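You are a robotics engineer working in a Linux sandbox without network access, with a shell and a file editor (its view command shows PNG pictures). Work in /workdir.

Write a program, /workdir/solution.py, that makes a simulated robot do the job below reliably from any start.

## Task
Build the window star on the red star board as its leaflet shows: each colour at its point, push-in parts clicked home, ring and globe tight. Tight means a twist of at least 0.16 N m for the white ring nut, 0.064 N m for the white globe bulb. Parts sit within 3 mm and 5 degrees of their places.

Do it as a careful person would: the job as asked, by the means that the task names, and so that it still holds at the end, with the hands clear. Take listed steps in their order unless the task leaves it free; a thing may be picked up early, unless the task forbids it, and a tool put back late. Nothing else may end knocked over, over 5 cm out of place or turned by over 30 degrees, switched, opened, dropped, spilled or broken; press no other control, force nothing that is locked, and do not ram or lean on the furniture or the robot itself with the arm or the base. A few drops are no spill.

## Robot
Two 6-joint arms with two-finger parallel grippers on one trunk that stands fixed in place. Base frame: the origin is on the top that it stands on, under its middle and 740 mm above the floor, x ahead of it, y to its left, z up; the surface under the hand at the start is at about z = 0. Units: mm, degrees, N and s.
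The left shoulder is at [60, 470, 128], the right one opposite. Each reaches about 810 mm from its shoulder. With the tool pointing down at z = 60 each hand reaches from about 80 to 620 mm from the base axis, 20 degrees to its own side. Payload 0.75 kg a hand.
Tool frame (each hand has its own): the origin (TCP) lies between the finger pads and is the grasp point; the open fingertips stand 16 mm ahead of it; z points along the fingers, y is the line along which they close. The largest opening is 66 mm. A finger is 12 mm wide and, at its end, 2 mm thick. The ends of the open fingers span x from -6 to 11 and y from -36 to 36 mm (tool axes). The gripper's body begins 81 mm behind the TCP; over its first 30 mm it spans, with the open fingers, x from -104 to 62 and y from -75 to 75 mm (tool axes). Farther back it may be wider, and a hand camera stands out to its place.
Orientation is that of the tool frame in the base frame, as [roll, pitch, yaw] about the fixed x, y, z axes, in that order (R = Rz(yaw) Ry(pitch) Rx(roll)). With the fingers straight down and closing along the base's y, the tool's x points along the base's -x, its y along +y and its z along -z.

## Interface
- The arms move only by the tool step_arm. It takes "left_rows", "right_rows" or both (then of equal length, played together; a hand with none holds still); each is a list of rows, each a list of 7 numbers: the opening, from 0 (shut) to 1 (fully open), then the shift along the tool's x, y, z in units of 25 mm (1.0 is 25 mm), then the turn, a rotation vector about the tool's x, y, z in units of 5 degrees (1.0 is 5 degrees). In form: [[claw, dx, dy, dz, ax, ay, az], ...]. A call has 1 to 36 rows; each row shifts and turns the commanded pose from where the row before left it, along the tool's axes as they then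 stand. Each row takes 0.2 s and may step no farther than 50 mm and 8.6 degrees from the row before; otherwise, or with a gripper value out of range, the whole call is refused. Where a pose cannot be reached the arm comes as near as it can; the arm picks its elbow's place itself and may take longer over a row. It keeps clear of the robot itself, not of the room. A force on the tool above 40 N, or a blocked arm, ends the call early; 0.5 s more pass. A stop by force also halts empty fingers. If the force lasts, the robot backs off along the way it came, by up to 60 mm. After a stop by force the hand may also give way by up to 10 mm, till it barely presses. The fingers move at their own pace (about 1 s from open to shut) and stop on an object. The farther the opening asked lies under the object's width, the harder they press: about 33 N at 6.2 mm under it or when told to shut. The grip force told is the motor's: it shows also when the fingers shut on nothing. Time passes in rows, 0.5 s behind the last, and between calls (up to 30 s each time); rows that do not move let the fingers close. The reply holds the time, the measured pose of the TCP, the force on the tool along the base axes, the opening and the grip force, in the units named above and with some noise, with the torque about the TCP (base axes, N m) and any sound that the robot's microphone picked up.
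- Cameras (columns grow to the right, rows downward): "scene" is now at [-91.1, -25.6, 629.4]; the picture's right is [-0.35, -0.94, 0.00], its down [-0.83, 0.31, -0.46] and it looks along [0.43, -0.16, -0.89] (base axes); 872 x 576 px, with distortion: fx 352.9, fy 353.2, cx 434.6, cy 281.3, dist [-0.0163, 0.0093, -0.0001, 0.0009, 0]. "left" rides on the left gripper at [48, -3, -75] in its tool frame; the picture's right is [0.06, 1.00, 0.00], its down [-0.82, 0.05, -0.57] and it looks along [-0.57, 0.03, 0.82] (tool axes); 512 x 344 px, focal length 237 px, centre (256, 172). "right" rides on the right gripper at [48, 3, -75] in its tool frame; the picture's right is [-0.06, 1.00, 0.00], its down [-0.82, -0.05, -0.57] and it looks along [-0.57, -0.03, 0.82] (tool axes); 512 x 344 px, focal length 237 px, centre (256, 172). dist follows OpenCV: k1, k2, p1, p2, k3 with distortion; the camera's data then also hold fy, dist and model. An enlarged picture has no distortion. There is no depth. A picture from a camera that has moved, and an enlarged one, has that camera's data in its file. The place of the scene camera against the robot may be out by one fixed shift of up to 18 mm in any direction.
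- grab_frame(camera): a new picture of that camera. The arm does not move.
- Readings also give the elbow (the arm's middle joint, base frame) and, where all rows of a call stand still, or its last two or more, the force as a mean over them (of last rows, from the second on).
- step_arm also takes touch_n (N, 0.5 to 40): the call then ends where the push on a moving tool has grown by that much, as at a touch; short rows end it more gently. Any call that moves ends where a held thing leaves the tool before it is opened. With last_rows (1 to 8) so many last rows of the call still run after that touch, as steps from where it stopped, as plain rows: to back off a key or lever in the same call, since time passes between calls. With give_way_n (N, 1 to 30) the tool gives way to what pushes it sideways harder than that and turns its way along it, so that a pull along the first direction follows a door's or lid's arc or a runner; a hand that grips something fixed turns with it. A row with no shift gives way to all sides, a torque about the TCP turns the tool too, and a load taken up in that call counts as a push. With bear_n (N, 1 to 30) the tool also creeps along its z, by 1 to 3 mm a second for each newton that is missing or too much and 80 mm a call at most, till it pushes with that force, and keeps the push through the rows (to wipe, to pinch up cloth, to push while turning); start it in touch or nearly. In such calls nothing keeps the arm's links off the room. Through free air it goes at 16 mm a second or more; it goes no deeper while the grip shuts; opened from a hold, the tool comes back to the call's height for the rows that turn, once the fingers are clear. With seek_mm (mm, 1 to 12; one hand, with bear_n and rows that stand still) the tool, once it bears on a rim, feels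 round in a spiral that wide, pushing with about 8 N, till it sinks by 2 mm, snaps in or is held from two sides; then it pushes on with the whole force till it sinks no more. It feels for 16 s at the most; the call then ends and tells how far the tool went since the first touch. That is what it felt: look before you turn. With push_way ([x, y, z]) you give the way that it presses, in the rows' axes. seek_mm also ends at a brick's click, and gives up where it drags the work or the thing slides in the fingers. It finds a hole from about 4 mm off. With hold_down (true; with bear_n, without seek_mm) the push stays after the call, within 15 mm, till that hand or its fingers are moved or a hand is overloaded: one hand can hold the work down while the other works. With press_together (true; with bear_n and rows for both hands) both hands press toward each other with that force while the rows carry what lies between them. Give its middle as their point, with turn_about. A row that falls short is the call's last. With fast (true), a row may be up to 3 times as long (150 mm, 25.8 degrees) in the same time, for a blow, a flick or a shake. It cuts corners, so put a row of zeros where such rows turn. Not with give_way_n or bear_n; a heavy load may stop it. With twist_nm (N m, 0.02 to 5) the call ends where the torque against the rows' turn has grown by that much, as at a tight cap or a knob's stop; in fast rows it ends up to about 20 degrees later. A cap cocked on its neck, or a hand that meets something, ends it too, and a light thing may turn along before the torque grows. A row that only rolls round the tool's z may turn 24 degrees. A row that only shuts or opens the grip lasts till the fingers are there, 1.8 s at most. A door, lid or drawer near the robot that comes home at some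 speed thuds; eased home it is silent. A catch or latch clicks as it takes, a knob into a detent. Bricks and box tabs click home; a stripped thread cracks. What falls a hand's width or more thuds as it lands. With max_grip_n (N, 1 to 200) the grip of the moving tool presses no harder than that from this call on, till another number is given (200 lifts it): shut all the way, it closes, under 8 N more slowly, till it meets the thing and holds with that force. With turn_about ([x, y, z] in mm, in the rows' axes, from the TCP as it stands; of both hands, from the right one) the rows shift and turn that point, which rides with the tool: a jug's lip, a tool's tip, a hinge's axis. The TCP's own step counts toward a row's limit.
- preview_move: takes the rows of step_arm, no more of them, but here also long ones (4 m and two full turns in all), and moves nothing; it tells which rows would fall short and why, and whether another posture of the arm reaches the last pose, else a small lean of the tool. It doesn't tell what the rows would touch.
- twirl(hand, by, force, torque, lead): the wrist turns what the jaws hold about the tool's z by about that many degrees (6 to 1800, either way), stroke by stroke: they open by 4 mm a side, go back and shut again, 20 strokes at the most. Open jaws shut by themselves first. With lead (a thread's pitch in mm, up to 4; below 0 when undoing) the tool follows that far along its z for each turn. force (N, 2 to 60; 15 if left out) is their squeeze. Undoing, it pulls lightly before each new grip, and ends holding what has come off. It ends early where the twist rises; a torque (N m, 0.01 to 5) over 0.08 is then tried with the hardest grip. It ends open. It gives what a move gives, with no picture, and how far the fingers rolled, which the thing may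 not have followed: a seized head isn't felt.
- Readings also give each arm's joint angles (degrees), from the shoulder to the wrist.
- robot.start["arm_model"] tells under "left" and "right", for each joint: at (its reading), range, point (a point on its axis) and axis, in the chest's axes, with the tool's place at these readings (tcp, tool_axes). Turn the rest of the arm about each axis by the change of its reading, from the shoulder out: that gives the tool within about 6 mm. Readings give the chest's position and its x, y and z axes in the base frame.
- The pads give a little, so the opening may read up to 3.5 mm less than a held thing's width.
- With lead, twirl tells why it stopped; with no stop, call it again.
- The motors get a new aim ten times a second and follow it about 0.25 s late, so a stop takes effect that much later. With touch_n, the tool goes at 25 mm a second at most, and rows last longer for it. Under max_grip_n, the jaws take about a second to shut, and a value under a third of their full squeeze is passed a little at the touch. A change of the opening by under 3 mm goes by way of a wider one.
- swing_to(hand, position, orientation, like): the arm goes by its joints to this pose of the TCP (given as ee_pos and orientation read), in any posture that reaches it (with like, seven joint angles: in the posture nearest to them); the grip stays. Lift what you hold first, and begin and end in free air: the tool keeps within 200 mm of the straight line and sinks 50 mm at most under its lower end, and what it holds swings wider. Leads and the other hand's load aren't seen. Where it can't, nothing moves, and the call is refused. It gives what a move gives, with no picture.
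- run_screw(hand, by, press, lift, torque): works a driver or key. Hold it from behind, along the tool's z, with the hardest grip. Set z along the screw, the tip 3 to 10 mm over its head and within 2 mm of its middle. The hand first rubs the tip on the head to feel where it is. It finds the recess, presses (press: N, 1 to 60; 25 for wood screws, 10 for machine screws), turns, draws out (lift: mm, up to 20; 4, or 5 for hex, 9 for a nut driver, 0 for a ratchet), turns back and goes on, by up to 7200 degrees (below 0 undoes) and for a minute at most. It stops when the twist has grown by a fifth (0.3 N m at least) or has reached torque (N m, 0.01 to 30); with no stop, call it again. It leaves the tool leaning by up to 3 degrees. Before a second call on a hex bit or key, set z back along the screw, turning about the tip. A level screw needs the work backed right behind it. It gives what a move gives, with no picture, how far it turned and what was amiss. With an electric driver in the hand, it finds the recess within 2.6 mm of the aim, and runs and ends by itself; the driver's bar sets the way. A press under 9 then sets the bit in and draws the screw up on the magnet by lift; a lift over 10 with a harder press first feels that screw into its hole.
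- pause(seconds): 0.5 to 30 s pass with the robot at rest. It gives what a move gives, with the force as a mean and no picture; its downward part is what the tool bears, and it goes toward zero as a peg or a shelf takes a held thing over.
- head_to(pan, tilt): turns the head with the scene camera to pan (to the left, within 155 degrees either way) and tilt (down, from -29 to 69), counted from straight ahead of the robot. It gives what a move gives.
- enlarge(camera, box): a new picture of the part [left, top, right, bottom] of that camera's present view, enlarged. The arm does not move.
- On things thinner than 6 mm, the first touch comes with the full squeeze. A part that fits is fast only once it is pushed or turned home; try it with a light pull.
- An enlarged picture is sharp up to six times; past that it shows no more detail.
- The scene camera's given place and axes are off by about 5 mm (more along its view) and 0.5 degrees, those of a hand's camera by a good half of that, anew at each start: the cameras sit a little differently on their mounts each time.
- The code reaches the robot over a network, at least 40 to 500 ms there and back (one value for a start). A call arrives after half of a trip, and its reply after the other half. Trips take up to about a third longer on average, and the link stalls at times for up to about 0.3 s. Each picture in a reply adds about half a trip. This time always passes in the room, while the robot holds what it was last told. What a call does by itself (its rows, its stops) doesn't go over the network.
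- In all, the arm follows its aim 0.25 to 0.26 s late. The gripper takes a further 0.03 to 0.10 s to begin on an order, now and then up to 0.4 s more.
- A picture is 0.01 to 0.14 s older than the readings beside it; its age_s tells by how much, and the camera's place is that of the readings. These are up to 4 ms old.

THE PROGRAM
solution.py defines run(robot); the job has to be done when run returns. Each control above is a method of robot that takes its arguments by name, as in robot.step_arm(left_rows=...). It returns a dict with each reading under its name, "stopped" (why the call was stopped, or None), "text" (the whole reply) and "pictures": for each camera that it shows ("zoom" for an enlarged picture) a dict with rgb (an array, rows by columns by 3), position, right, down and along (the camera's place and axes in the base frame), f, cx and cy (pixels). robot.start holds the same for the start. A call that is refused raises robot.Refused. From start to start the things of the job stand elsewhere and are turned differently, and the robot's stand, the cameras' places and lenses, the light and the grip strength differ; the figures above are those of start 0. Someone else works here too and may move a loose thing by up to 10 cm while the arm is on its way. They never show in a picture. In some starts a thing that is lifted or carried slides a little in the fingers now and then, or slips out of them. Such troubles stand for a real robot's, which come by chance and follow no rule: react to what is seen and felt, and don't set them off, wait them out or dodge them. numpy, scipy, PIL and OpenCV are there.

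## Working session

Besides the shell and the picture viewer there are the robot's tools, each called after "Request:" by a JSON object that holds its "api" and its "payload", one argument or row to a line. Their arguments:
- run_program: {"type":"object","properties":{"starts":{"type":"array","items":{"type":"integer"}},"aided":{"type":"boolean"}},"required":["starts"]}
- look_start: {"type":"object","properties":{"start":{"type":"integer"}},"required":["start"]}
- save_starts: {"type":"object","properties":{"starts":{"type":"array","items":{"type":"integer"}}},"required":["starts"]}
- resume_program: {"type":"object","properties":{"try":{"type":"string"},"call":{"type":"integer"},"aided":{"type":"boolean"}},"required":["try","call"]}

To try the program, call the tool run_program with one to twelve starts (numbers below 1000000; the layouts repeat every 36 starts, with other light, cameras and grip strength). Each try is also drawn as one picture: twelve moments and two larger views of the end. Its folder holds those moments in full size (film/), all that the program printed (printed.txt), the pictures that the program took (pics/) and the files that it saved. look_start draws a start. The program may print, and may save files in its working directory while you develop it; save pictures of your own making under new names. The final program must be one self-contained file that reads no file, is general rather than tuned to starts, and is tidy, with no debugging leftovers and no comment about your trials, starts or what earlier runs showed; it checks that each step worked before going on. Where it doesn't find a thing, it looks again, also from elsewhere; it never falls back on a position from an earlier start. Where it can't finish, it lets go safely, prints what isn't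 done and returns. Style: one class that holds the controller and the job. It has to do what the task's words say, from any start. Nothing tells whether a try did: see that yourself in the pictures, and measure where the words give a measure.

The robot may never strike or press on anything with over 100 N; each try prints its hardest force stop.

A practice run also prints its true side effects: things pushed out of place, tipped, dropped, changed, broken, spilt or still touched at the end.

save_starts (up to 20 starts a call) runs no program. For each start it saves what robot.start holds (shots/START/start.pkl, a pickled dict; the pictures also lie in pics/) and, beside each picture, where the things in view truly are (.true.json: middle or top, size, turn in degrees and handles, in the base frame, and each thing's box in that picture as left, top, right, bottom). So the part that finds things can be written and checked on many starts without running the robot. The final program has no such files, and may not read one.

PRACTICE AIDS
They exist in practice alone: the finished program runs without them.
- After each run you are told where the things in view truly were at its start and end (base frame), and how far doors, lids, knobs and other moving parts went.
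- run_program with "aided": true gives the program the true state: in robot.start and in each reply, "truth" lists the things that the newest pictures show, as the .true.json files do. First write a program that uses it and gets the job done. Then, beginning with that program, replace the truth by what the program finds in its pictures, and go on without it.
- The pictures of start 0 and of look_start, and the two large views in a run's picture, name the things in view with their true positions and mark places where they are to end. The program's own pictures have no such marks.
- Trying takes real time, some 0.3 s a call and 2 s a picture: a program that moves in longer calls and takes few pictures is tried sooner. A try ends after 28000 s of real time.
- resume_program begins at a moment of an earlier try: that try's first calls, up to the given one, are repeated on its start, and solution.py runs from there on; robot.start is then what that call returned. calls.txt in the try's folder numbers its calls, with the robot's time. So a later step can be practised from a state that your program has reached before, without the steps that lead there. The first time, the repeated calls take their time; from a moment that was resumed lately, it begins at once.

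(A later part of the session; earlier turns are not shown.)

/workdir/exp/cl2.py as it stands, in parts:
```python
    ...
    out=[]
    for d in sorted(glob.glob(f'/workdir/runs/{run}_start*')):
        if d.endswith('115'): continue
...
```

Request:
{"api": "run_program", "payload": {
  "starts": [148,156,157,158,159,160,161,162,163,164,165,166]
}}

```text
start 148: the program ran to its end; ended at 1041 s after 849 calls; force stops 0; side effects: none; picture: runs/042_start148/film.png
truly, at the start (base frame, mm): gold star middle [404.0, 210.0, 19.0], turned -90.0 degrees; silver reflector cup middle [388.0, -246.0, 18.0], turned 37.0 degrees; silver reflector cup middle [416.0, -320.0, 18.0], turned 177.0 degrees; silver reflector cup middle [198.0, -412.0, 7.0], turned 61.0 degrees; silver reflector cup middle [326.0, -406.0, 18.0], turned -25.0 degrees; silver reflector cup middle [245.0, -263.0, 18.0], turned 123.0 degrees; glass fuse middle [197.0, 5.0, 3.0], turned 2.0 degrees; white lamp holder middle [386.0, -422.0, 36.0], turned -4.0 degrees; white ring nut middle [322.0, -565.0, 6.0], turned 148.0 degrees; white globe bulb middle [321.0, -488.0, 41.0], turned -3.0 degrees; green lamp sleeve middle [199.0, -118.0, 20.0], turned 114.0 degrees; yellow push-in bulb middle [469.0, -406.0, 38.0], turned -32.0 degrees; green lamp sleeve middle [190.0, -237.0, 20.0], turned 54.0 degrees; red push-in bulb middle [489.0, -261.0, 40.0], turned -90.0 degrees; green lamp sleeve middle [325.0, -250.0, 31.0], turned -135.0 degrees; blue push-in bulb middle [478.0, -533.0, 38.0], turned 38.0 degrees
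truly, at the end (base frame, mm): gold star middle [376.0, -96.0, 45.0], turned -163.0 degrees; silver reflector cup middle [446.0, -86.0, 48.0], turned 3.0 degrees; silver reflector cup middle [316.0, -42.0, 48.0], turned -63.0 degrees; silver reflector cup middle [394.0, -153.0, 48.0], turned 144.0 degrees; silver reflector cup middle [314.0, -126.0, 48.0], turned -35.0 degrees; silver reflector cup middle [397.0, -16.0, 48.0], turned 159.0 degrees; white lamp holder middle [373.0, -85.0, 48.0], turned 28.0 degrees; white ring nut middle [373.0, -85.0, 59.0], turned 102.0 degrees; white globe bulb middle [373.0, -85.0, 87.0], turned -150.0 degrees; green lamp sleeve middle [396.0, -17.0, 43.0], turned 100.0 degrees; yellow push-in bulb middle [445.0, -86.0, 78.0], turned 16.0 degrees; green lamp sleeve middle [315.0, -42.0, 43.0], turned 42.0 degrees; red push-in bulb middle [396.0, -17.0, 78.0], turned -125.0 degrees; green lamp sleeve middle [445.0, -86.0, 43.0], turned -144.0 degrees; blue push-in bulb middle [315.0, -42.0, 78.0], turned 97.0 degrees; green lamp sleeve middle [314.0, -126.0, 43.0], turned 12.0 degrees
green lamp sleeve: the part is not where it was.
The star is built.

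start 156: the program ran to its end; ended at 1053 s after 779 calls; force stops 0; side effects: none; picture: runs/042_start156/film.png
truly, at the start (base frame, mm): gold star middle [401.0, 236.0, 19.0], turned -90.0 degrees; silver reflector cup middle [227.0, -524.0, 13.0], turned 22.0 degrees; silver reflector cup middle [322.0, -509.0, 18.0], turned -67.0 degrees; silver reflector cup middle [177.0, -307.0, 7.0], turned 10.0 degrees; silver reflector cup middle [208.0, -446.0, 7.0], turned -118.0 degrees; silver reflector cup middle [450.0, -253.0, 18.0], turned -108.0 degrees; glass fuse middle [244.0, 148.0, 14.0], turned -46.0 degrees; white lamp holder middle [216.0, -368.0, 25.0], turned -116.0 degrees; white ring nut middle [379.0, -407.0, 17.0], turned -5.0 degrees; white globe bulb middle [363.0, -326.0, 41.0], turned 5.0 degrees; green lamp sleeve middle [184.0, 41.0, 20.0], turned -3.0 degrees; yellow push-in bulb middle [233.0, -204.0, 18.0], turned 153.0 degrees; green lamp sleeve middle [337.0, -255.0, 31.0], turned 9.0 degrees; red push-in bulb middle [427.0, -341.0, 38.0], turned -100.0 degrees; green lamp sleeve middle [184.0, -132.0, 20.0], turned -16.0 degrees; blue push-in bulb middle [456.0, -481.0, 38.0], turned -97.0 degrees
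truly, at the end (base frame, mm): gold star middle [377.0, -74.0, 45.0], turned -20.0 degrees; silver reflector cup middle [394.0, -154.0, 48.0], turned -32.0 degrees; silver reflector cup middle [315.0, -42.0, 48.0], turned 88.0 degrees; silver reflector cup middle [397.0, -17.0, 48.0], turned -74.0 degrees; silver reflector cup middle [314.0, -126.0, 48.0], turned -94.0 degrees; silver reflector cup middle [445.0, -86.0, 48.0], turned -132.0 degrees; white lamp holder middle [373.0, -85.0, 48.0], turned -107.0 degrees; white ring nut middle [373.0, -85.0, 59.0], turned 146.0 degrees; white globe bulb middle [373.0, -85.0, 87.0], turned 173.0 degrees; green lamp sleeve middle [396.0, -17.0, 43.0], turned -27.0 degrees; yellow push-in bulb middle [445.0, -86.0, 78.0], turned -110.0 degrees; green lamp sleeve middle [445.0, -86.0, 43.0], turned 21.0 degrees; red push-in bulb middle [396.0, -17.0, 78.0], turned -5.0 degrees; green lamp sleeve middle [315.0, -42.0, 43.0], turned -28.0 degrees; blue push-in bulb middle [315.0, -42.0, 78.0], turned -38.0 degrees; green lamp sleeve middle [394.0, -154.0, 43.0], turned 112.0 degrees
The star is built.

start 157: the program ran to its end; ended at 1091 s after 819 calls; force stops 0; side effects: none; picture: runs/042_start157/film.png
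truly, at the start (base frame, mm): gold star middle [404.0, 210.0, 19.0], turned -90.0 degrees; silver reflector cup middle [284.0, -245.0, 18.0], turned -176.0 degrees; silver reflector cup middle [335.0, -329.0, 18.0], turned -90.0 degrees; silver reflector cup middle [360.0, -447.0, 18.0], turned 89.0 degrees; silver reflector cup middle [273.0, -371.0, 18.0], turned -35.0 degrees; silver reflector cup middle [203.0, -287.0, 7.0], turned -57.0 degrees; glass fuse middle [252.0, -81.0, 14.0], turned 83.0 degrees; white lamp holder middle [328.0, -504.0, 36.0], turned 152.0 degrees; white ring nut middle [403.0, -343.0, 17.0], turned -94.0 degrees; white globe bulb middle [301.0, -568.0, 30.0], turned 108.0 degrees; green lamp sleeve middle [264.0, -312.0, 31.0], turned 26.0 degrees; yellow push-in bulb middle [454.0, -534.0, 38.0], turned 83.0 degrees; green lamp sleeve middle [202.0, -176.0, 20.0], turned -89.0 degrees; red push-in bulb middle [242.0, -233.0, 20.0], turned 94.0 degrees; green lamp sleeve middle [409.0, -263.0, 31.0], turned -170.0 degrees; blue push-in bulb middle [394.0, -546.0, 27.0], turned 132.0 degrees
truly, at the end (base frame, mm): gold star middle [377.0, -96.0, 45.0], turned -163.0 degrees; silver reflector cup middle [445.0, -86.0, 48.0], turned -177.0 degrees; silver reflector cup middle [397.0, -17.0, 48.0], turned -42.0 degrees; silver reflector cup middle [395.0, -153.0, 48.0], turned -163.0 degrees; silver reflector cup middle [315.0, -126.0, 48.0], turned -22.0 degrees; silver reflector cup middle [316.0, -41.0, 48.0], turned 38.0 degrees; white lamp holder middle [373.0, -85.0, 48.0], turned 173.0 degrees; white ring nut middle [373.0, -85.0, 59.0], turned -66.0 degrees; white globe bulb middle [373.0, -85.0, 87.0], turned 123.0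 degrees; green lamp sleeve middle [315.0, -42.0, 43.0], turned 57.0 degrees; yellow push-in bulb middle [445.0, -86.0, 78.0], turned 143.0 degrees; green lamp sleeve middle [396.0, -17.0, 43.0], turned -102.0 degrees; red push-in bulb middle [396.0, -17.0, 78.0], turned 78.0 degrees; green lamp sleeve middle [445.0, -86.0, 43.0], turned -159.0 degrees; blue push-in bulb middle [315.0, -42.0, 78.0], turned -156.0 degrees; green lamp sleeve middle [314.0, -126.0, 43.0], turned -137.0 degrees
glass fuse: the part is not where it was.
The star is built.

start 158: the program ran to its end; ended at 1008 s after 777 calls; force stops 0; side effects: none; picture: runs/042_start158/film.png
truly, at the start (base frame, mm): gold star middle [404.0, 210.0, 19.0], turned -90.0 degrees; silver reflector cup middle [346.0, -550.0, 12.0], turned -61.0 degrees; silver reflector cup middle [318.0, -416.0, 18.0], turned 86.0 degrees; silver reflector cup middle [275.0, -361.0, 18.0], turned -89.0 degrees; silver reflector cup middle [216.0, -339.0, 7.0], turned 25.0 degrees; silver reflector cup middle [375.0, -246.0, 18.0], turned 24.0 degrees; glass fuse middle [189.0, 71.0, 3.0], turned 40.0 degrees; white lamp holder middle [195.0, -437.0, 25.0], turned -31.0 degrees; white ring nut middle [251.0, -546.0, 13.0], turned -35.0 degrees; white globe bulb middle [446.0, -318.0, 41.0], turned 66.0 degrees; green lamp sleeve middle [217.0, -161.0, 20.0], turned -69.0 degrees; yellow push-in bulb middle [509.0, -247.0, 38.0], turned 64.0 degrees; green lamp sleeve middle [175.0, -289.0, 20.0], turned -74.0 degrees; red push-in bulb middle [212.0, -262.0, 27.0], turned -172.0 degrees; green lamp sleeve middle [213.0, -27.0, 20.0], turned -40.0 degrees; blue push-in bulb middle [194.0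, -204.0, 27.0], turned 69.0 degrees
truly, at the end (base frame, mm): gold star middle [377.0, -75.0, 45.0], turned -19.0 degrees; silver reflector cup middle [395.0, -154.0, 48.0], turned -46.0 degrees; silver reflector cup middle [314.0, -127.0, 48.0], turned 109.0 degrees; silver reflector cup middle [396.0, -18.0, 48.0], turned -68.0 degrees; silver reflector cup middle [316.0, -42.0, 48.0], turned 143.0 degrees; silver reflector cup middle [445.0, -85.0, 48.0], turned -7.0 degrees; white lamp holder middle [373.0, -85.0, 48.0], turned 85.0 degrees; white ring nut middle [373.0, -85.0, 59.0], turned -13.0 degrees; white globe bulb middle [373.0, -85.0, 87.0], turned -54.0 degrees; green lamp sleeve middle [315.0, -42.0, 43.0], turned -70.0 degrees; yellow push-in bulb middle [445.0, -86.0, 78.0], turned 88.0 degrees; green lamp sleeve middle [314.0, -127.0, 43.0], turned -73.0 degrees; red push-in bulb middle [396.0, -17.0, 78.0], turned -172.0 degrees; green lamp sleeve middle [396.0, -17.0, 43.0], turned -64.0 degrees; blue push-in bulb middle [315.0, -42.0, 78.0], turned 67.0 degrees; green lamp sleeve middle [394.0, -154.0, 43.0], turned 133.0 degrees
The star is built.

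start 159: the program ran to its end; ended at 1270 s after 837 calls; force stops 0; side effects: none; picture: runs/042_start159/film.png
truly, at the start (base frame, mm): gold star middle [404.0, 210.0, 19.0], turned -90.0 degrees; silver reflector cup middle [309.0, -263.0, 18.0], turned 19.0 degrees; silver reflector cup middle [217.0, -519.0, 7.0], turned -140.0 degrees; silver reflector cup middle [206.0, -171.0, 7.0], turned -22.0 degrees; silver reflector cup middle [244.0, -436.0, 18.0], turned 136.0 degrees; silver reflector cup middle [322.0, -325.0, 18.0], turned -147.0 degrees; glass fuse middle [240.0, 145.0, 14.0], turned -143.0 degrees; white lamp holder middle [424.0, -415.0, 36.0], turned 158.0 degrees; white ring nut middle [395.0, -287.0, 17.0], turned -12.0 degrees; white globe bulb middle [347.0, -563.0, 30.0], turned -64.0 degrees; green lamp sleeve middle [191.0, -358.0, 20.0], turned 21.0 degrees; yellow push-in bulb middle [343.0, -428.0, 38.0], turned 135.0 degrees; green lamp sleeve middle [252.0, -246.0, 31.0], turned -78.0 degrees; red push-in bulb middle [454.0, -283.0, 38.0], turned 28.0 degrees; green lamp sleeve middle [181.0, -408.0, 20.0], turned 45.0 degrees; blue push-in bulb middle [230.0, -364.0, 27.0], turned -159.0 degrees
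truly, at the end (base frame, mm): gold star middle [377.0, -75.0, 45.0], turned -20.0 degrees; silver reflector cup middle [446.0, -86.0, 48.0], turned 147.0 degrees; silver reflector cup middle [394.0, -154.0, 48.0], turned -33.0 degrees; silver reflector cup middle [397.0, -16.0, 48.0], turned 2.0 degrees; silver reflector cup middle [314.0, -126.0, 48.0], turned 160.0 degrees; silver reflector cup middle [315.0, -41.0, 48.0], turned -28.0 degrees; white lamp holder middle [373.0, -85.0, 48.0], turned -123.0 degrees; white ring nut middle [373.0, -85.0, 59.0], turned -9.0 degrees; white globe bulb middle [373.0, -85.0, 87.0], turned -67.0 degrees; green lamp sleeve middle [316.0, -42.0, 43.0], turned 80.0 degrees; yellow push-in bulb middle [445.0, -86.0, 78.0], turned 173.0 degrees; green lamp sleeve middle [445.0, -86.0, 43.0], turned -90.0 degrees; red push-in bulb middle [396.0, -17.0, 78.0], turned 52.0 degrees; green lamp sleeve middle [394.0, -154.0, 43.0], turned 115.0 degrees; blue push-in bulb middle [316.0, -42.0, 78.0], turned -122.0 degrees; green lamp sleeve middle [396.0, -17.0, 43.0], turned -158.0 degrees
The star is built.

start 160: the program ran to its end; ended at 1092 s after 853 calls; force stops 0; side effects: none; picture: runs/042_start160/film.png
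truly, at the start (base frame, mm): gold star middle [371.0, 189.0, 19.0], turned 0.0 degrees; silver reflector cup middle [404.0, -244.0, 18.0], turned -111.0 degrees; silver reflector cup middle [403.0, -308.0, 18.0], turned 52.0 degrees; silver reflector cup middle [253.0, -510.0, 18.0], turned -1.0 degrees; silver reflector cup middle [337.0, -256.0, 18.0], turned 124.0 degrees; silver reflector cup middle [386.0, -555.0, 7.0], turned 162.0 degrees; glass fuse middle [194.0, 13.0, 3.0], turned 62.0 degrees; white lamp holder middle [311.0, -525.0, 36.0], turned -17.0 degrees; white ring nut middle [151.0, -128.0, 6.0], turned -144.0 degrees; white globe bulb middle [196.0, -494.0, 30.0], turned 164.0 degrees; green lamp sleeve middle [197.0, -294.0, 20.0], turned -128.0 degrees; yellow push-in bulb middle [362.0, -364.0, 38.0], turned 153.0 degrees; green lamp sleeve middle [462.0, -325.0, 31.0], turned -134.0 degrees; red push-in bulb middle [469.0, -373.0, 38.0], turned 168.0 degrees; green lamp sleeve middle [452.0, -419.0, 31.0], turned 20.0 degrees; blue push-in bulb middle [467.0, -511.0, 38.0], turned 11.0 degrees
truly, at the end (base frame, mm): gold star middle [364.0, -92.0, 45.0], turned 125.0 degrees; silver reflector cup middle [445.0, -86.0, 48.0], turned -146.0 degrees; silver reflector cup middle [316.0, -42.0, 48.0], turned 175.0 degrees; silver reflector cup middle [314.0, -126.0, 48.0], turned 46.0 degrees; silver reflector cup middle [396.0, -17.0, 48.0], turned 159.0 degrees; silver reflector cup middle [395.0, -153.0, 48.0], turned -163.0 degrees; white lamp holder middle [373.0, -85.0, 48.0], turned 50.0 degrees; white ring nut middle [373.0, -85.0, 59.0], turned 151.0 degrees; white globe bulb middle [373.0, -85.0, 87.0], turned -173.0 degrees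; green lamp sleeve middle [396.0, -17.0, 43.0], turned -155.0 degrees; yellow push-in bulb middle [445.0, -86.0, 78.0], turned 176.0 degrees; green lamp sleeve middle [445.0, -86.0, 43.0], turned -63.0 degrees; red push-in bulb middle [396.0, -17.0, 78.0], turned -132.0 degrees; green lamp sleeve middle [315.0, -42.0, 43.0], turned 22.0 degrees; blue push-in bulb middle [315.0, -42.0, 78.0], turned 70.0 degrees; green lamp sleeve middle [314.0, -126.0, 43.0], turned -65.0 degrees
The star is built.

start 161: the program ran to its end; ended at 1016 s after 810 calls; force stops 0; side effects: none; picture: runs/042_start161/film.png
truly, at the start (base frame, mm): gold star middle [404.0, 210.0, 19.0], turned -90.0 degrees; silver reflector cup middle [324.0, -283.0, 18.0], turned -173.0 degrees; silver reflector cup middle [449.0, -575.0, 7.0], turned -85.0 degrees; silver reflector cup middle [268.0, -425.0, 18.0], turned -83.0 degrees; silver reflector cup middle [387.0, -575.0, 7.0], turned 83.0 degrees; silver reflector cup middle [447.0, -263.0, 18.0], turned -148.0 degrees; glass fuse middle [186.0, -52.0, 3.0], turned -54.0 degrees; white lamp holder middle [213.0, -162.0, 25.0], turned 9.0 degrees; white ring nut middle [431.0, -352.0, 17.0], turned 5.0 degrees; white globe bulb middle [222.0, -529.0, 30.0], turned -160.0 degrees; green lamp sleeve middle [224.0, 49.0, 20.0], turned -93.0 degrees; yellow push-in bulb middle [395.0, -507.0, 38.0], turned -99.0 degrees; green lamp sleeve middle [199.0, -396.0, 20.0], turned -179.0 degrees; red push-in bulb middle [187.0, -296.0, 27.0], turned 145.0 degrees; green lamp sleeve middle [251.0, -326.0, 31.0], turned -5.0 degrees; blue push-in bulb middle [398.0, -416.0, 38.0], turned -7.0 degrees
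truly, at the end (base frame, mm): gold star middle [376.0, -96.0, 45.0], turned -164.0 degrees; silver reflector cup middle [396.0, -17.0, 48.0], turned -139.0 degrees; silver reflector cup middle [314.0, -126.0, 48.0], turned -108.0 degrees; silver reflector cup middle [316.0, -41.0, 48.0], turned 49.0 degrees; silver reflector cup middle [394.0, -154.0, 48.0], turned 119.0 degrees; silver reflector cup middle [446.0, -86.0, 48.0], turned -173.0 degrees; white lamp holder middle [373.0, -85.0, 48.0], turned -6.0 degrees; white ring nut middle [373.0, -85.0, 59.0], turned -3.0 degrees; white globe bulb middle [373.0, -85.0, 87.0], turned -152.0 degrees; green lamp sleeve middle [445.0, -86.0, 43.0], turned -129.0 degrees; yellow push-in bulb middle [445.0, -86.0, 78.0], turned -90.0 degrees; green lamp sleeve middle [394.0, -154.0, 43.0], turned -36.0 degrees; red push-in bulb middle [396.0, -17.0, 78.0], turned 109.0 degrees; green lamp sleeve middle [396.0, -17.0, 43.0], turned 21.0 degrees; blue push-in bulb middle [315.0, -42.0, 78.0], turned 40.0 degrees; green lamp sleeve middle [315.0, -42.0, 43.0], turned 168.0 degrees
green lamp sleeve: the part is not where it was.
The star is built.

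start 162: the program ran to its end; ended at 1393 s after 917 calls; force stops 0; side effects: none; picture: runs/042_start162/film.png
truly, at the start (base frame, mm): gold star middle [369.0, 244.0, 19.0], turned -108.0 degrees; silver reflector cup middle [227.0, -257.0, 13.0], turned 74.0 degrees; silver reflector cup middle [434.0, -443.0, 18.0], turned -57.0 degrees; silver reflector cup middle [198.0, -479.0, 7.0], turned 92.0 degrees; silver reflector cup middle [191.0, -410.0, 7.0], turned 125.0 degrees; silver reflector cup middle [215.0, -90.0, 7.0], turned -1.0 degrees; glass fuse middle [190.0, 33.0, 3.0], turned -74.0 degrees; white lamp holder middle [267.0, -379.0, 36.0], turned 31.0 degrees; white ring nut middle [404.0, -280.0, 17.0], turned 97.0 degrees; white globe bulb middle [317.0, -247.0, 41.0], turned -49.0 degrees; green lamp sleeve middle [219.0, -38.0, 20.0], turned 178.0 degrees; yellow push-in bulb middle [407.0, -544.0, 27.0], turned -171.0 degrees; green lamp sleeve middle [200.0, -137.0, 10.0], turned 76.0 degrees; red push-in bulb middle [357.0, -363.0, 38.0], turned -97.0 degrees; green lamp sleeve middle [177.0, -334.0, 20.0], turned -166.0 degrees; blue push-in bulb middle [293.0, -524.0, 38.0], turned 92.0 degrees
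truly, at the end (base frame, mm): gold star middle [364.0, -79.0, 45.0], turned 53.0 degrees; silver reflector cup middle [314.0, -126.0, 48.0], turned 103.0 degrees; silver reflector cup middle [397.0, -16.0, 48.0], turned -8.0 degrees; silver reflector cup middle [394.0, -154.0, 48.0], turned -160.0 degrees; silver reflector cup middle [316.0, -42.0, 48.0], turned 65.0 degrees; silver reflector cup middle [445.0, -86.0, 48.0], turned -26.0 degrees; white lamp holder middle [373.0, -85.0, 48.0], turned 51.0 degrees; white ring nut middle [373.0, -85.0, 59.0], turned 93.0 degrees; white globe bulb middle [373.0, -85.0, 87.0], turned 127.0 degrees; green lamp sleeve middle [445.0, -86.0, 43.0], turned 140.0 degrees; yellow push-in bulb middle [445.0, -86.0, 78.0], turned -112.0 degrees; green lamp sleeve middle [394.0, -154.0, 43.0], turned 108.0 degrees; red push-in bulb middle [396.0, -17.0, 78.0], turned -62.0 degrees; green lamp sleeve middle [315.0, -42.0, 43.0], turned -157.0 degrees; blue push-in bulb middle [315.0, -42.0, 78.0], turned 163.0 degrees; green lamp sleeve middle [314.0, -126.0, 43.0], turned -173.0 degrees
gold star: the fingers did not close on the part.
The star is built.

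start 163: the program ran to its end; ended at 1255 s after 898 calls; force stops 0; side effects: none; picture: runs/042_start163/film.png
truly, at the start (base frame, mm): gold star middle [404.0, 210.0, 19.0], turned -90.0 degrees; silver reflector cup middle [434.0, -361.0, 18.0], turned 176.0 degrees; silver reflector cup middle [197.0, -456.0, 7.0], turned -8.0 degrees; silver reflector cup middle [264.0, -487.0, 18.0], turned -95.0 degrees; silver reflector cup middle [329.0, -393.0, 18.0], turned 93.0 degrees; silver reflector cup middle [214.0, -143.0, 7.0], turned 25.0 degrees; glass fuse middle [166.0, -61.0, 3.0], turned 3.0 degrees; white lamp holder middle [413.0, -259.0, 36.0], turned 159.0 degrees; white ring nut middle [494.0, -531.0, 17.0], turned -69.0 degrees; white globe bulb middle [401.0, -544.0, 30.0], turned 42.0 degrees; green lamp sleeve middle [240.0, -252.0, 31.0], turned 44.0 degrees; yellow push-in bulb middle [442.0, -275.0, 20.0], turned -52.0 degrees; green lamp sleeve middle [196.0, -39.0, 10.0], turned 106.0 degrees; red push-in bulb middle [383.0, -433.0, 38.0], turned -9.0 degrees; green lamp sleeve middle [335.0, -520.0, 31.0], turned 71.0 degrees; blue push-in bulb middle [241.0, -577.0, 9.0], turned 67.0 degrees
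truly, at the end (base frame, mm): gold star middle [377.0, -74.0, 45.0], turned -19.0 degrees; silver reflector cup middle [397.0, -16.0, 48.0], turned -125.0 degrees; silver reflector cup middle [395.0, -153.0, 48.0], turned -56.0 degrees; silver reflector cup middle [315.0, -126.0, 48.0], turned -47.0 degrees; silver reflector cup middle [316.0, -41.0, 48.0], turned -122.0 degrees; silver reflector cup middle [445.0, -85.0, 48.0], turned 0.0 degrees; white lamp holder middle [373.0, -85.0, 48.0], turned 178.0 degrees; white ring nut middle [373.0, -85.0, 59.0], turned -114.0 degrees; white globe bulb middle [373.0, -85.0, 87.0], turned 78.0 degrees; green lamp sleeve middle [445.0, -86.0, 43.0], turned 32.0 degrees; yellow push-in bulb middle [445.0, -86.0, 78.0], turned 176.0 degrees; green lamp sleeve middle [394.0, -153.0, 43.0], turned -39.0 degrees; red push-in bulb middle [396.0, -16.0, 78.0], turned 38.0 degrees; green lamp sleeve middle [314.0, -126.0, 43.0], turned 131.0 degrees; blue push-in bulb middle [315.0, -42.0, 78.0], turned -43.0 degrees; green lamp sleeve middle [315.0, -42.0, 43.0], turned 37.0 degrees
yellow bulb: the part is nowhere to be seen.
The star is built.

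start 164: the program ran to its end; ended at 1079 s after 787 calls; force stops 0; side effects: none; picture: runs/042_start164/film.png
truly, at the start (base frame, mm): gold star middle [404.0, 210.0, 19.0], turned -90.0 degrees; silver reflector cup middle [230.0, -119.0, 14.0], turned -116.0 degrees; silver reflector cup middle [194.0, -357.0, 7.0], turned -174.0 degrees; silver reflector cup middle [280.0, -545.0, 14.0], turned 36.0 degrees; silver reflector cup middle [508.0, -519.0, 18.0], turned 158.0 degrees; silver reflector cup middle [393.0, -320.0, 18.0], turned 100.0 degrees; glass fuse middle [262.0, -248.0, 14.0], turned -26.0 degrees; white lamp holder middle [262.0, -466.0, 36.0], turned 124.0 degrees; white ring nut middle [334.0, -472.0, 17.0], turned -135.0 degrees; white globe bulb middle [195.0, -461.0, 30.0], turned -144.0 degrees; green lamp sleeve middle [451.0, -302.0, 31.0], turned -9.0 degrees; yellow push-in bulb middle [419.0, -557.0, 27.0], turned 116.0 degrees; green lamp sleeve middle [221.0, -223.0, 20.0], turned -1.0 degrees; red push-in bulb middle [532.0, -421.0, 23.0], turned 77.0 degrees; green lamp sleeve middle [173.0, -87.0, 20.0], turned -35.0 degrees; blue push-in bulb middle [265.0, -310.0, 38.0], turned 95.0 degrees
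truly, at the end (base frame, mm): gold star middle [377.0, -75.0, 45.0], turned -20.0 degrees; silver reflector cup middle [445.0, -86.0, 48.0], turned 59.0 degrees; silver reflector cup middle [316.0, -41.0, 48.0], turned 73.0 degrees; silver reflector cup middle [394.0, -153.0, 48.0], turned 57.0 degrees; silver reflector cup middle [314.0, -126.0, 48.0], turned 49.0 degrees; silver reflector cup middle [397.0, -16.0, 48.0], turned 146.0 degrees; white lamp holder middle [373.0, -85.0, 48.0], turned 168.0 degrees; white ring nut middle [373.0, -85.0, 59.0], turned -119.0 degrees; white globe bulb middle [373.0, -85.0, 87.0], turned -133.0 degrees; green lamp sleeve middle [394.0, -154.0, 43.0], turned 13.0 degrees; yellow push-in bulb middle [445.0, -86.0, 78.0], turned -173.0 degrees; green lamp sleeve middle [316.0, -42.0, 43.0], turned -4.0 degrees; red push-in bulb middle [397.0, -17.0, 78.0], turned 33.0 degrees; green lamp sleeve middle [397.0, -17.0, 43.0], turned -49.0 degrees; blue push-in bulb middle [316.0, -42.0, 78.0], turned 106.0 degrees; green lamp sleeve middle [314.0, -126.0, 43.0], turned -36.0 degrees
The star is built.

start 165: the program ran to its end; ended at 1274 s after 898 calls; force stops 0; side effects: none; picture: runs/042_start165/film.png
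truly, at the start (base frame, mm): gold star middle [331.0, 201.0, 19.0], turned -26.0 degrees; silver reflector cup middle [360.0, -417.0, 18.0], turned 85.0 degrees; silver reflector cup middle [181.0, -189.0, 7.0], turned -97.0 degrees; silver reflector cup middle [455.0, -548.0, 13.0], turned 171.0 degrees; silver reflector cup middle [393.0, -287.0, 18.0], turned -104.0 degrees; silver reflector cup middle [321.0, -324.0, 18.0], turned -65.0 degrees; glass fuse middle [238.0, -10.0, 14.0], turned -29.0 degrees; white lamp holder middle [445.0, -612.0, 17.0], turned -86.0 degrees; white ring nut middle [425.0, -403.0, 17.0], turned 74.0 degrees; white globe bulb middle [405.0, -475.0, 41.0], turned -90.0 degrees; green lamp sleeve middle [259.0, -530.0, 31.0], turned 25.0 degrees; yellow push-in bulb middle [219.0, -459.0, 12.0], turned 77.0 degrees; green lamp sleeve middle [444.0, -256.0, 31.0], turned 144.0 degrees; red push-in bulb middle [295.0, -383.0, 38.0], turned -175.0 degrees; green lamp sleeve middle [319.0, -577.0, 20.0], turned -95.0 degrees; blue push-in bulb middle [456.0, -495.0, 38.0], turned -65.0 degrees
truly, at the end (base frame, mm): gold star middle [364.0, -79.0, 45.0], turned 53.0 degrees; silver reflector cup middle [314.0, -126.0, 48.0], turned 144.0 degrees; silver reflector cup middle [396.0, -16.0, 48.0], turned 83.0 degrees; silver reflector cup middle [394.0, -153.0, 48.0], turned -173.0 degrees; silver reflector cup middle [445.0, -86.0, 48.0], turned -128.0 degrees; silver reflector cup middle [316.0, -42.0, 48.0], turned -17.0 degrees; white lamp holder middle [373.0, -85.0, 48.0], turned -57.0 degrees; white ring nut middle [373.0, -85.0, 59.0], turned 72.0 degrees; white globe bulb middle [373.0, -85.0, 88.0], turned 174.0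 degrees; green lamp sleeve middle [315.0, -42.0, 43.0], turned 96.0 degrees; yellow push-in bulb middle [445.0, -86.0, 78.0], turned 172.0 degrees; green lamp sleeve middle [445.0, -86.0, 43.0], turned 153.0 degrees; red push-in bulb middle [396.0, -17.0, 78.0], turned -138.0 degrees; green lamp sleeve middle [314.0, -126.0, 43.0], turned -96.0 degrees; blue push-in bulb middle [315.0, -42.0, 78.0], turned 20.0 degrees; green lamp sleeve middle [394.0, -154.0, 43.0], turned -50.0 degrees
gold star: the part is not where it was.
The star is built.

start 166: the program ran to its end; ended at 1239 s after 884 calls; force stops 0; side effects: none; picture: runs/042_start166/film.png
truly, at the start (base frame, mm): gold star middle [360.0, 213.0, 19.0], turned 180.0 degrees; silver reflector cup middle [211.0, -248.0, 7.0], turned -56.0 degrees; silver reflector cup middle [486.0, -562.0, 7.0], turned -38.0 degrees; silver reflector cup middle [263.0, -572.0, 7.0], turned 154.0 degrees; silver reflector cup middle [401.0, -298.0, 18.0], turned -68.0 degrees; silver reflector cup middle [308.0, -261.0, 18.0], turned 50.0 degrees; glass fuse middle [440.0, 58.0, 14.0], turned -18.0 degrees; white lamp holder middle [259.0, -451.0, 36.0], turned -64.0 degrees; white ring nut middle [180.0, -145.0, 6.0], turned 38.0 degrees; white globe bulb middle [333.0, -466.0, 41.0], turned 91.0 degrees; green lamp sleeve middle [174.0, -66.0, 20.0], turned 166.0 degrees; yellow push-in bulb middle [360.0, -404.0, 38.0], turned -91.0 degrees; green lamp sleeve middle [192.0, -460.0, 20.0], turned -78.0 degrees; red push-in bulb middle [407.0, -381.0, 38.0], turned 126.0 degrees; green lamp sleeve middle [415.0, -531.0, 31.0], turned 179.0 degrees; blue push-in bulb middle [220.0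, -508.0, 27.0], turned -80.0 degrees
truly, at the end (base frame, mm): gold star middle [377.0, -75.0, 45.0], turned -20.0 degrees; silver reflector cup middle [316.0, -41.0, 48.0], turned 52.0 degrees; silver reflector cup middle [394.0, -155.0, 48.0], turned -13.0 degrees; silver reflector cup middle [314.0, -126.0, 48.0], turned 96.0 degrees; silver reflector cup middle [445.0, -86.0, 48.0], turned -92.0 degrees; silver reflector cup middle [397.0, -17.0, 48.0], turned 85.0 degrees; white lamp holder middle [373.0, -85.0, 48.0], turned -30.0 degrees; white ring nut middle [373.0, -85.0, 59.0], turned -16.0 degrees; white globe bulb middle [373.0, -85.0, 87.0], turned -55.0 degrees; green lamp sleeve middle [445.0, -86.0, 43.0], turned 130.0 degrees; yellow push-in bulb middle [445.0, -86.0, 78.0], turned -92.0 degrees; green lamp sleeve middle [394.0, -154.0, 43.0], turned 150.0 degrees; red push-in bulb middle [396.0, -17.0, 78.0], turned 161.0 degrees; green lamp sleeve middle [315.0, -42.0, 43.0], turned -110.0 degrees; blue push-in bulb middle [315.0, -42.0, 78.0], turned -105.0 degrees; green lamp sleeve middle [314.0, -126.0, 43.0], turned 121.0 degrees
The star is built.
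```

```bash
cd /workdir; ls runs/042_start165/film | head -20
```

```text
00_0s.png
01_51s.png
02_83s.png
03_142s.png
04_205s.png
05_313s.png
06_432s.png
07_633s.png
08_741s.png
09_913s.png
10_1067s.png
11_1274s.png
```

View /workdir/runs/042_start165/film.png

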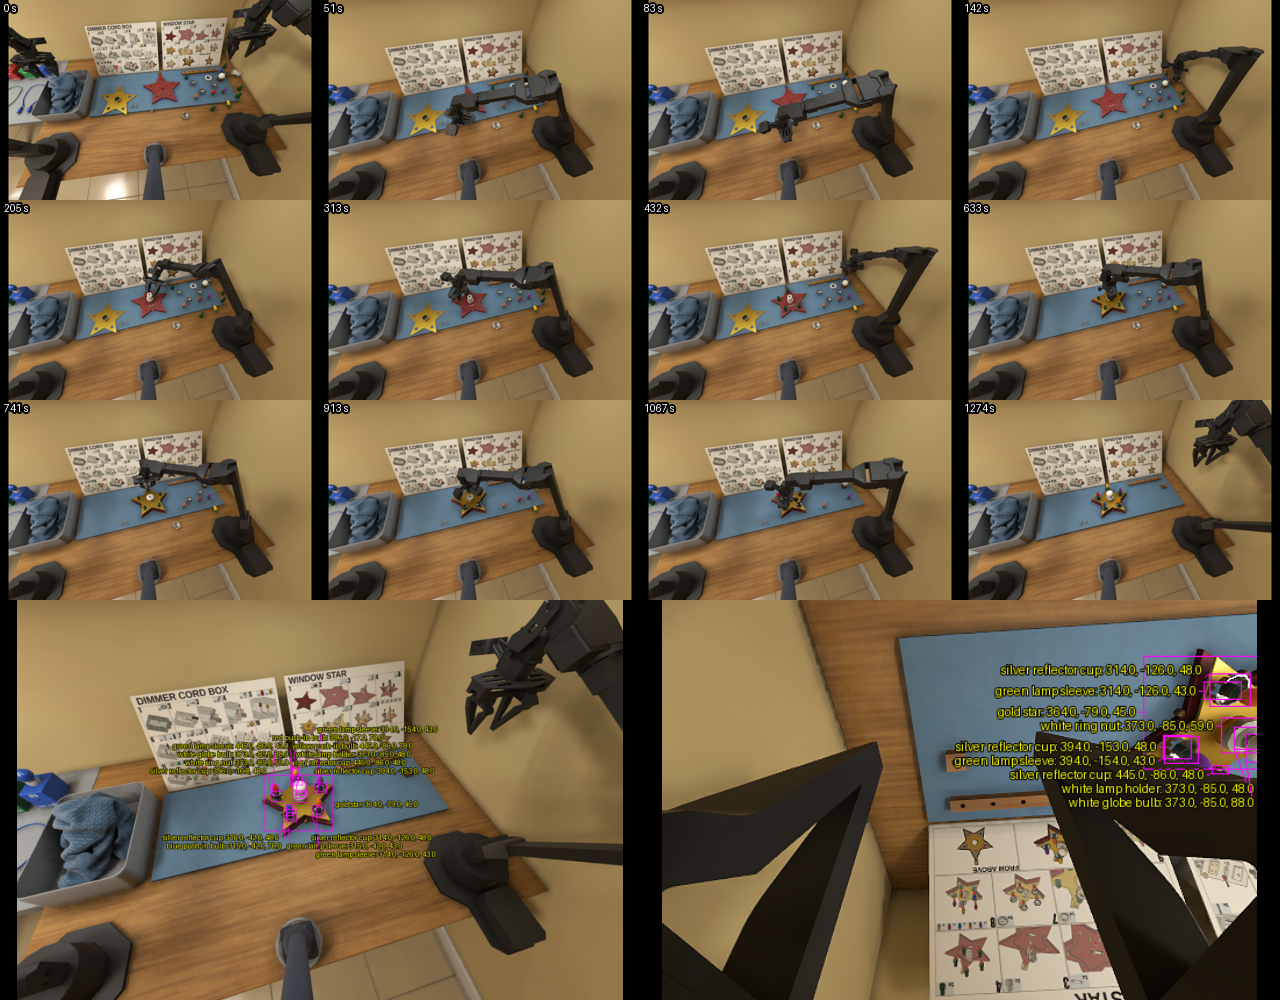

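```bash
cd /workdir && cat > exp/ends.py <<'EOF'
import sys,glob,cv2,numpy as np
run=sys.argv[1]
tiles=[]
for d in sorted(glob.glob(f'runs/{run}_start*')):
    im=cv2.imread(sorted(glob.glob(d+'/film/*.png'))[-1])
    b,g,r=[im[...,i].astype(float) for i in range(3)]
    m=((r>1.8*g)&(r>1.6*b)&(r>50)).astype(np.float32)
    h,w=m.shape; m[:int(h*.42)]=0; m[int(h*.62):]=0; m[:,:int(w*.36)]=0; m[:,int(w*.6):]=0
    s=cv2.GaussianBlur(m,(0,0),25); y,x=np.unravel_index(s.argmax(),s.shape)
    c=im[y-75:y+50,x-62:x+63]
    c=cv2.resize(c,(375,375),interpolation=cv2.INTER_CUBIC)
    c=np.clip((c/255.)**0.75*255,0,255).astype(np.uint8)
    cv2.putText(c,d.split('start')[1],(5,25),0,0.8,(255,255,255),2); tiles.append(c)
while len(tiles)%4: tiles.append(0*tiles[0])
cv2.imwrite('tmp/ends.png',np.vstack([np.hstack(tiles[i:i+4]) for i in range(0,len(tiles),4)]))
EOF
python exp/ends.py 042; tail -45 runs/042_start165/calls.txt | cut -c1-170; echo; tail -30 runs/042_start164/calls.txt | cut -c1-170
```

```text
854 1191.0 s step_arm
855 1192.0 s step_arm
856 1193.1 s step_arm
857 1194.2 s step_arm
858 1195.5 s step_arm
859 1197.2 s step_arm
860 1198.3 s step_arm
861 1199.4 s step_arm
862 1200.5 s step_arm
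863 1201.6 s step_arm
864 1202.7 s step_arm
865 1203.5 s step_arm
866 1205.4 s step_arm
867 1206.5 s step_arm
868 1215.0 s step_arm
869 1216.1 s step_arm
870 1217.2 s step_arm
871 1220.6 s step_arm
872 1221.7 s step_arm
873 1223.6 s step_arm
874 1224.7 s step_arm
875 1225.8 s step_arm
876 1226.9 s step_arm
877 1227.8 s step_arm
878 1229.7 s step_arm
879 1230.8 s step_arm
880 1238.1 s step_arm
881 1239.0 s step_arm
882 1240.2 s step_arm
883 1243.7 s step_arm
884 1244.6 s step_arm
885 1246.5 s step_arm
886 1247.6 s step_arm
887 1257.7 s step_arm
888 1258.6 s step_arm
889 1260.1 s step_arm
890 1261.6 s step_arm
891 1263.1 s step_arm
892 1264.5 s step_arm
893 1265.6 s step_arm
894 1266.9 s step_arm
895 1267.8 s step_arm
896 1268.7 s step_arm
897 1270.2 s step_arm
898 1274.3 s step_arm

758 1012.7 s step_arm
759 1013.7 s step_arm
760 1022.1 s step_arm
761 1023.2 s step_arm
762 1024.2 s step_arm
763 1027.7 s step_arm
764 1028.5 s step_arm
765 1030.6 s step_arm
766 1031.6 s step_arm
767 1040.5 s step_arm
768 1041.7 s step_arm
769 1042.9 s step_arm
770 1046.4 s step_arm
771 1047.4 s step_arm
772 1049.1 s step_arm
773 1050.2 s step_arm
774 1051.2 s step_arm
775 1052.2 s step_arm
776 1053.1 s step_arm
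777 1054.9 s step_arm
778 1056.0 s step_arm
779 1065.0 s step_arm
780 1066.4 s step_arm
781 1067.8 s step_arm
782 1069.3 s step_arm
783 1070.7 s step_arm
784 1072.2 s step_arm
785 1073.2 s step_arm
786 1074.6 s step_arm
787 1078.7 s step_arm
```

View /workdir/tmp/ends.png

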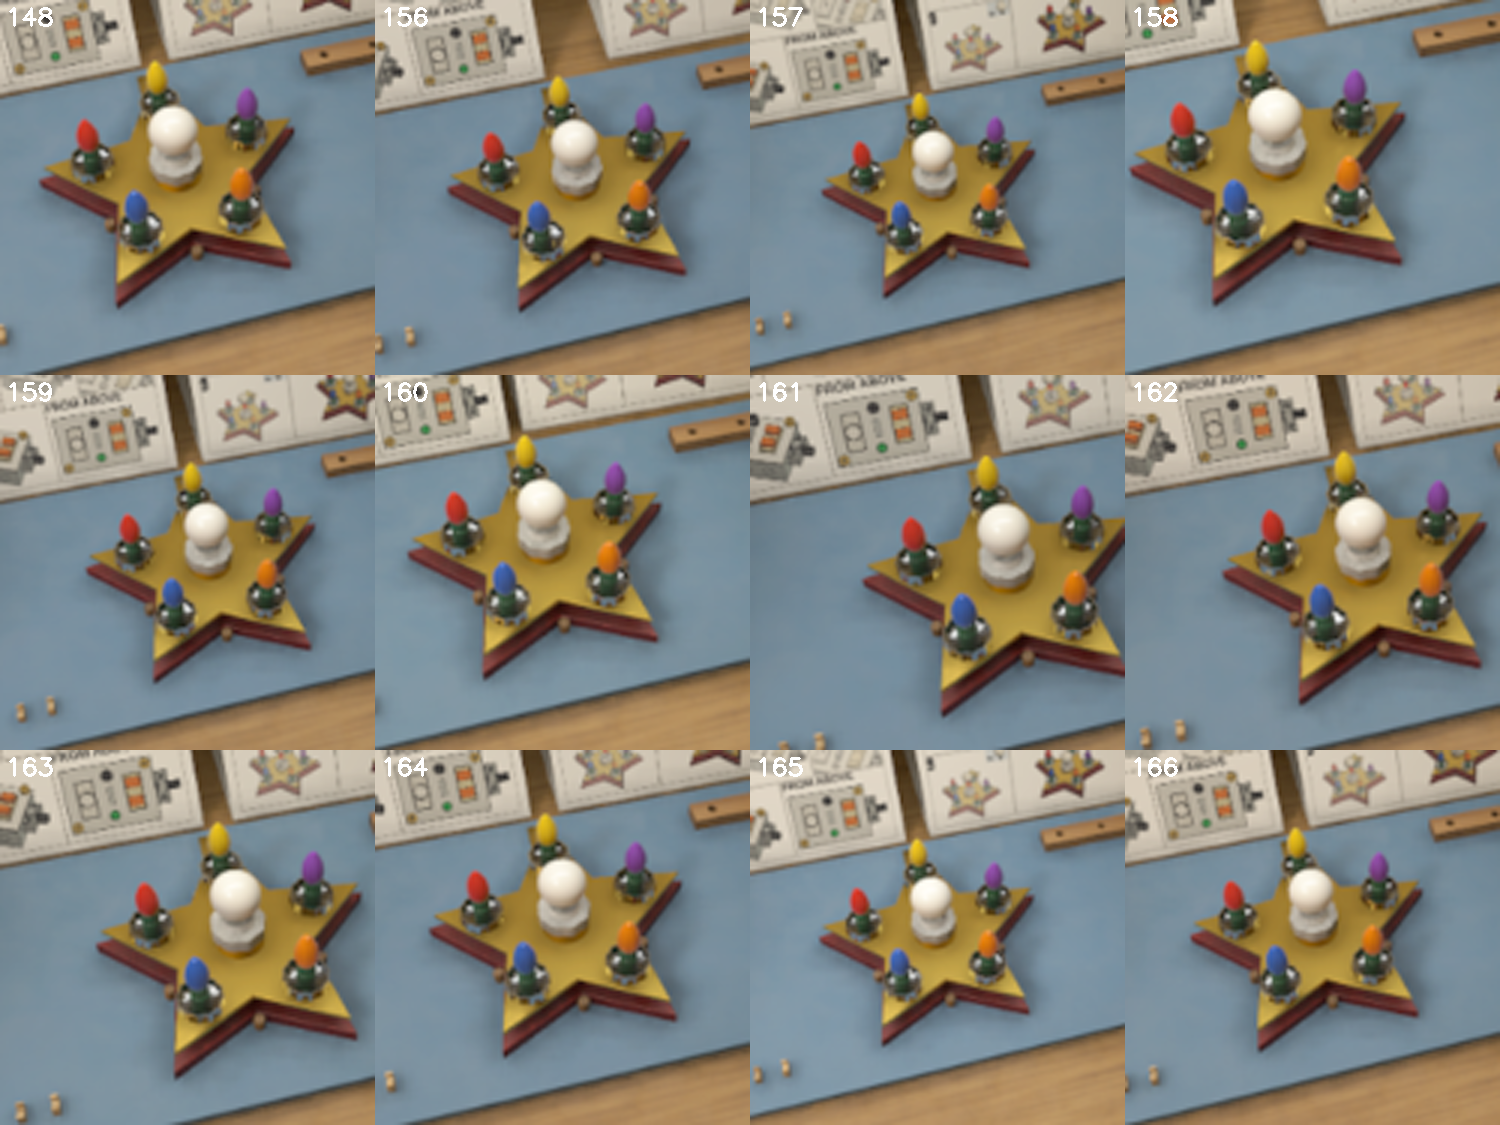

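```bash
cd /workdir && cmp solution.py tmp/final_041.py && cat > solution.py <<'EOF'
def run(robot):
    def show(r):
        return (round(r["right_joint angles"][6], 1), r["right_moment"][2])
    def rolls(claw, deg, n):
        return [show(robot.step_arm(right_rows=[[claw, 0, 0, 0, 0, 0, deg / 5]] + 3 * [[claw, 0, 0, 0, 0, 0, 0]])) for _ in range(n)]
    print("end of tightening", show(robot.start), robot.start["right_gripper_width"])
    robot.step_arm(right_rows=[[0.72, 0, 0, 0, 0, 0, 0]])
    print("free", rolls(0.72, 1.3, 5))
    rolls(0.72, -8, 2)
    rolls(0.72, 1.3, 2)
    r = robot.step_arm(right_rows=[[0, 0, 0, 0, 0, 0, 0]], max_grip_n=200)
    print("gripped", show(r), r["right_gripper_width"])
    print("on", rolls(0, 1.3, 10))
    robot.step_arm(right_rows=[[0.72, 0, 0, 0, 0, 0, 0]])
    robot.step_arm(right_rows=3 * [[0.72, 0, 0, -1, 0, 0, 0]])
EOF
```

```text
(no output)
```

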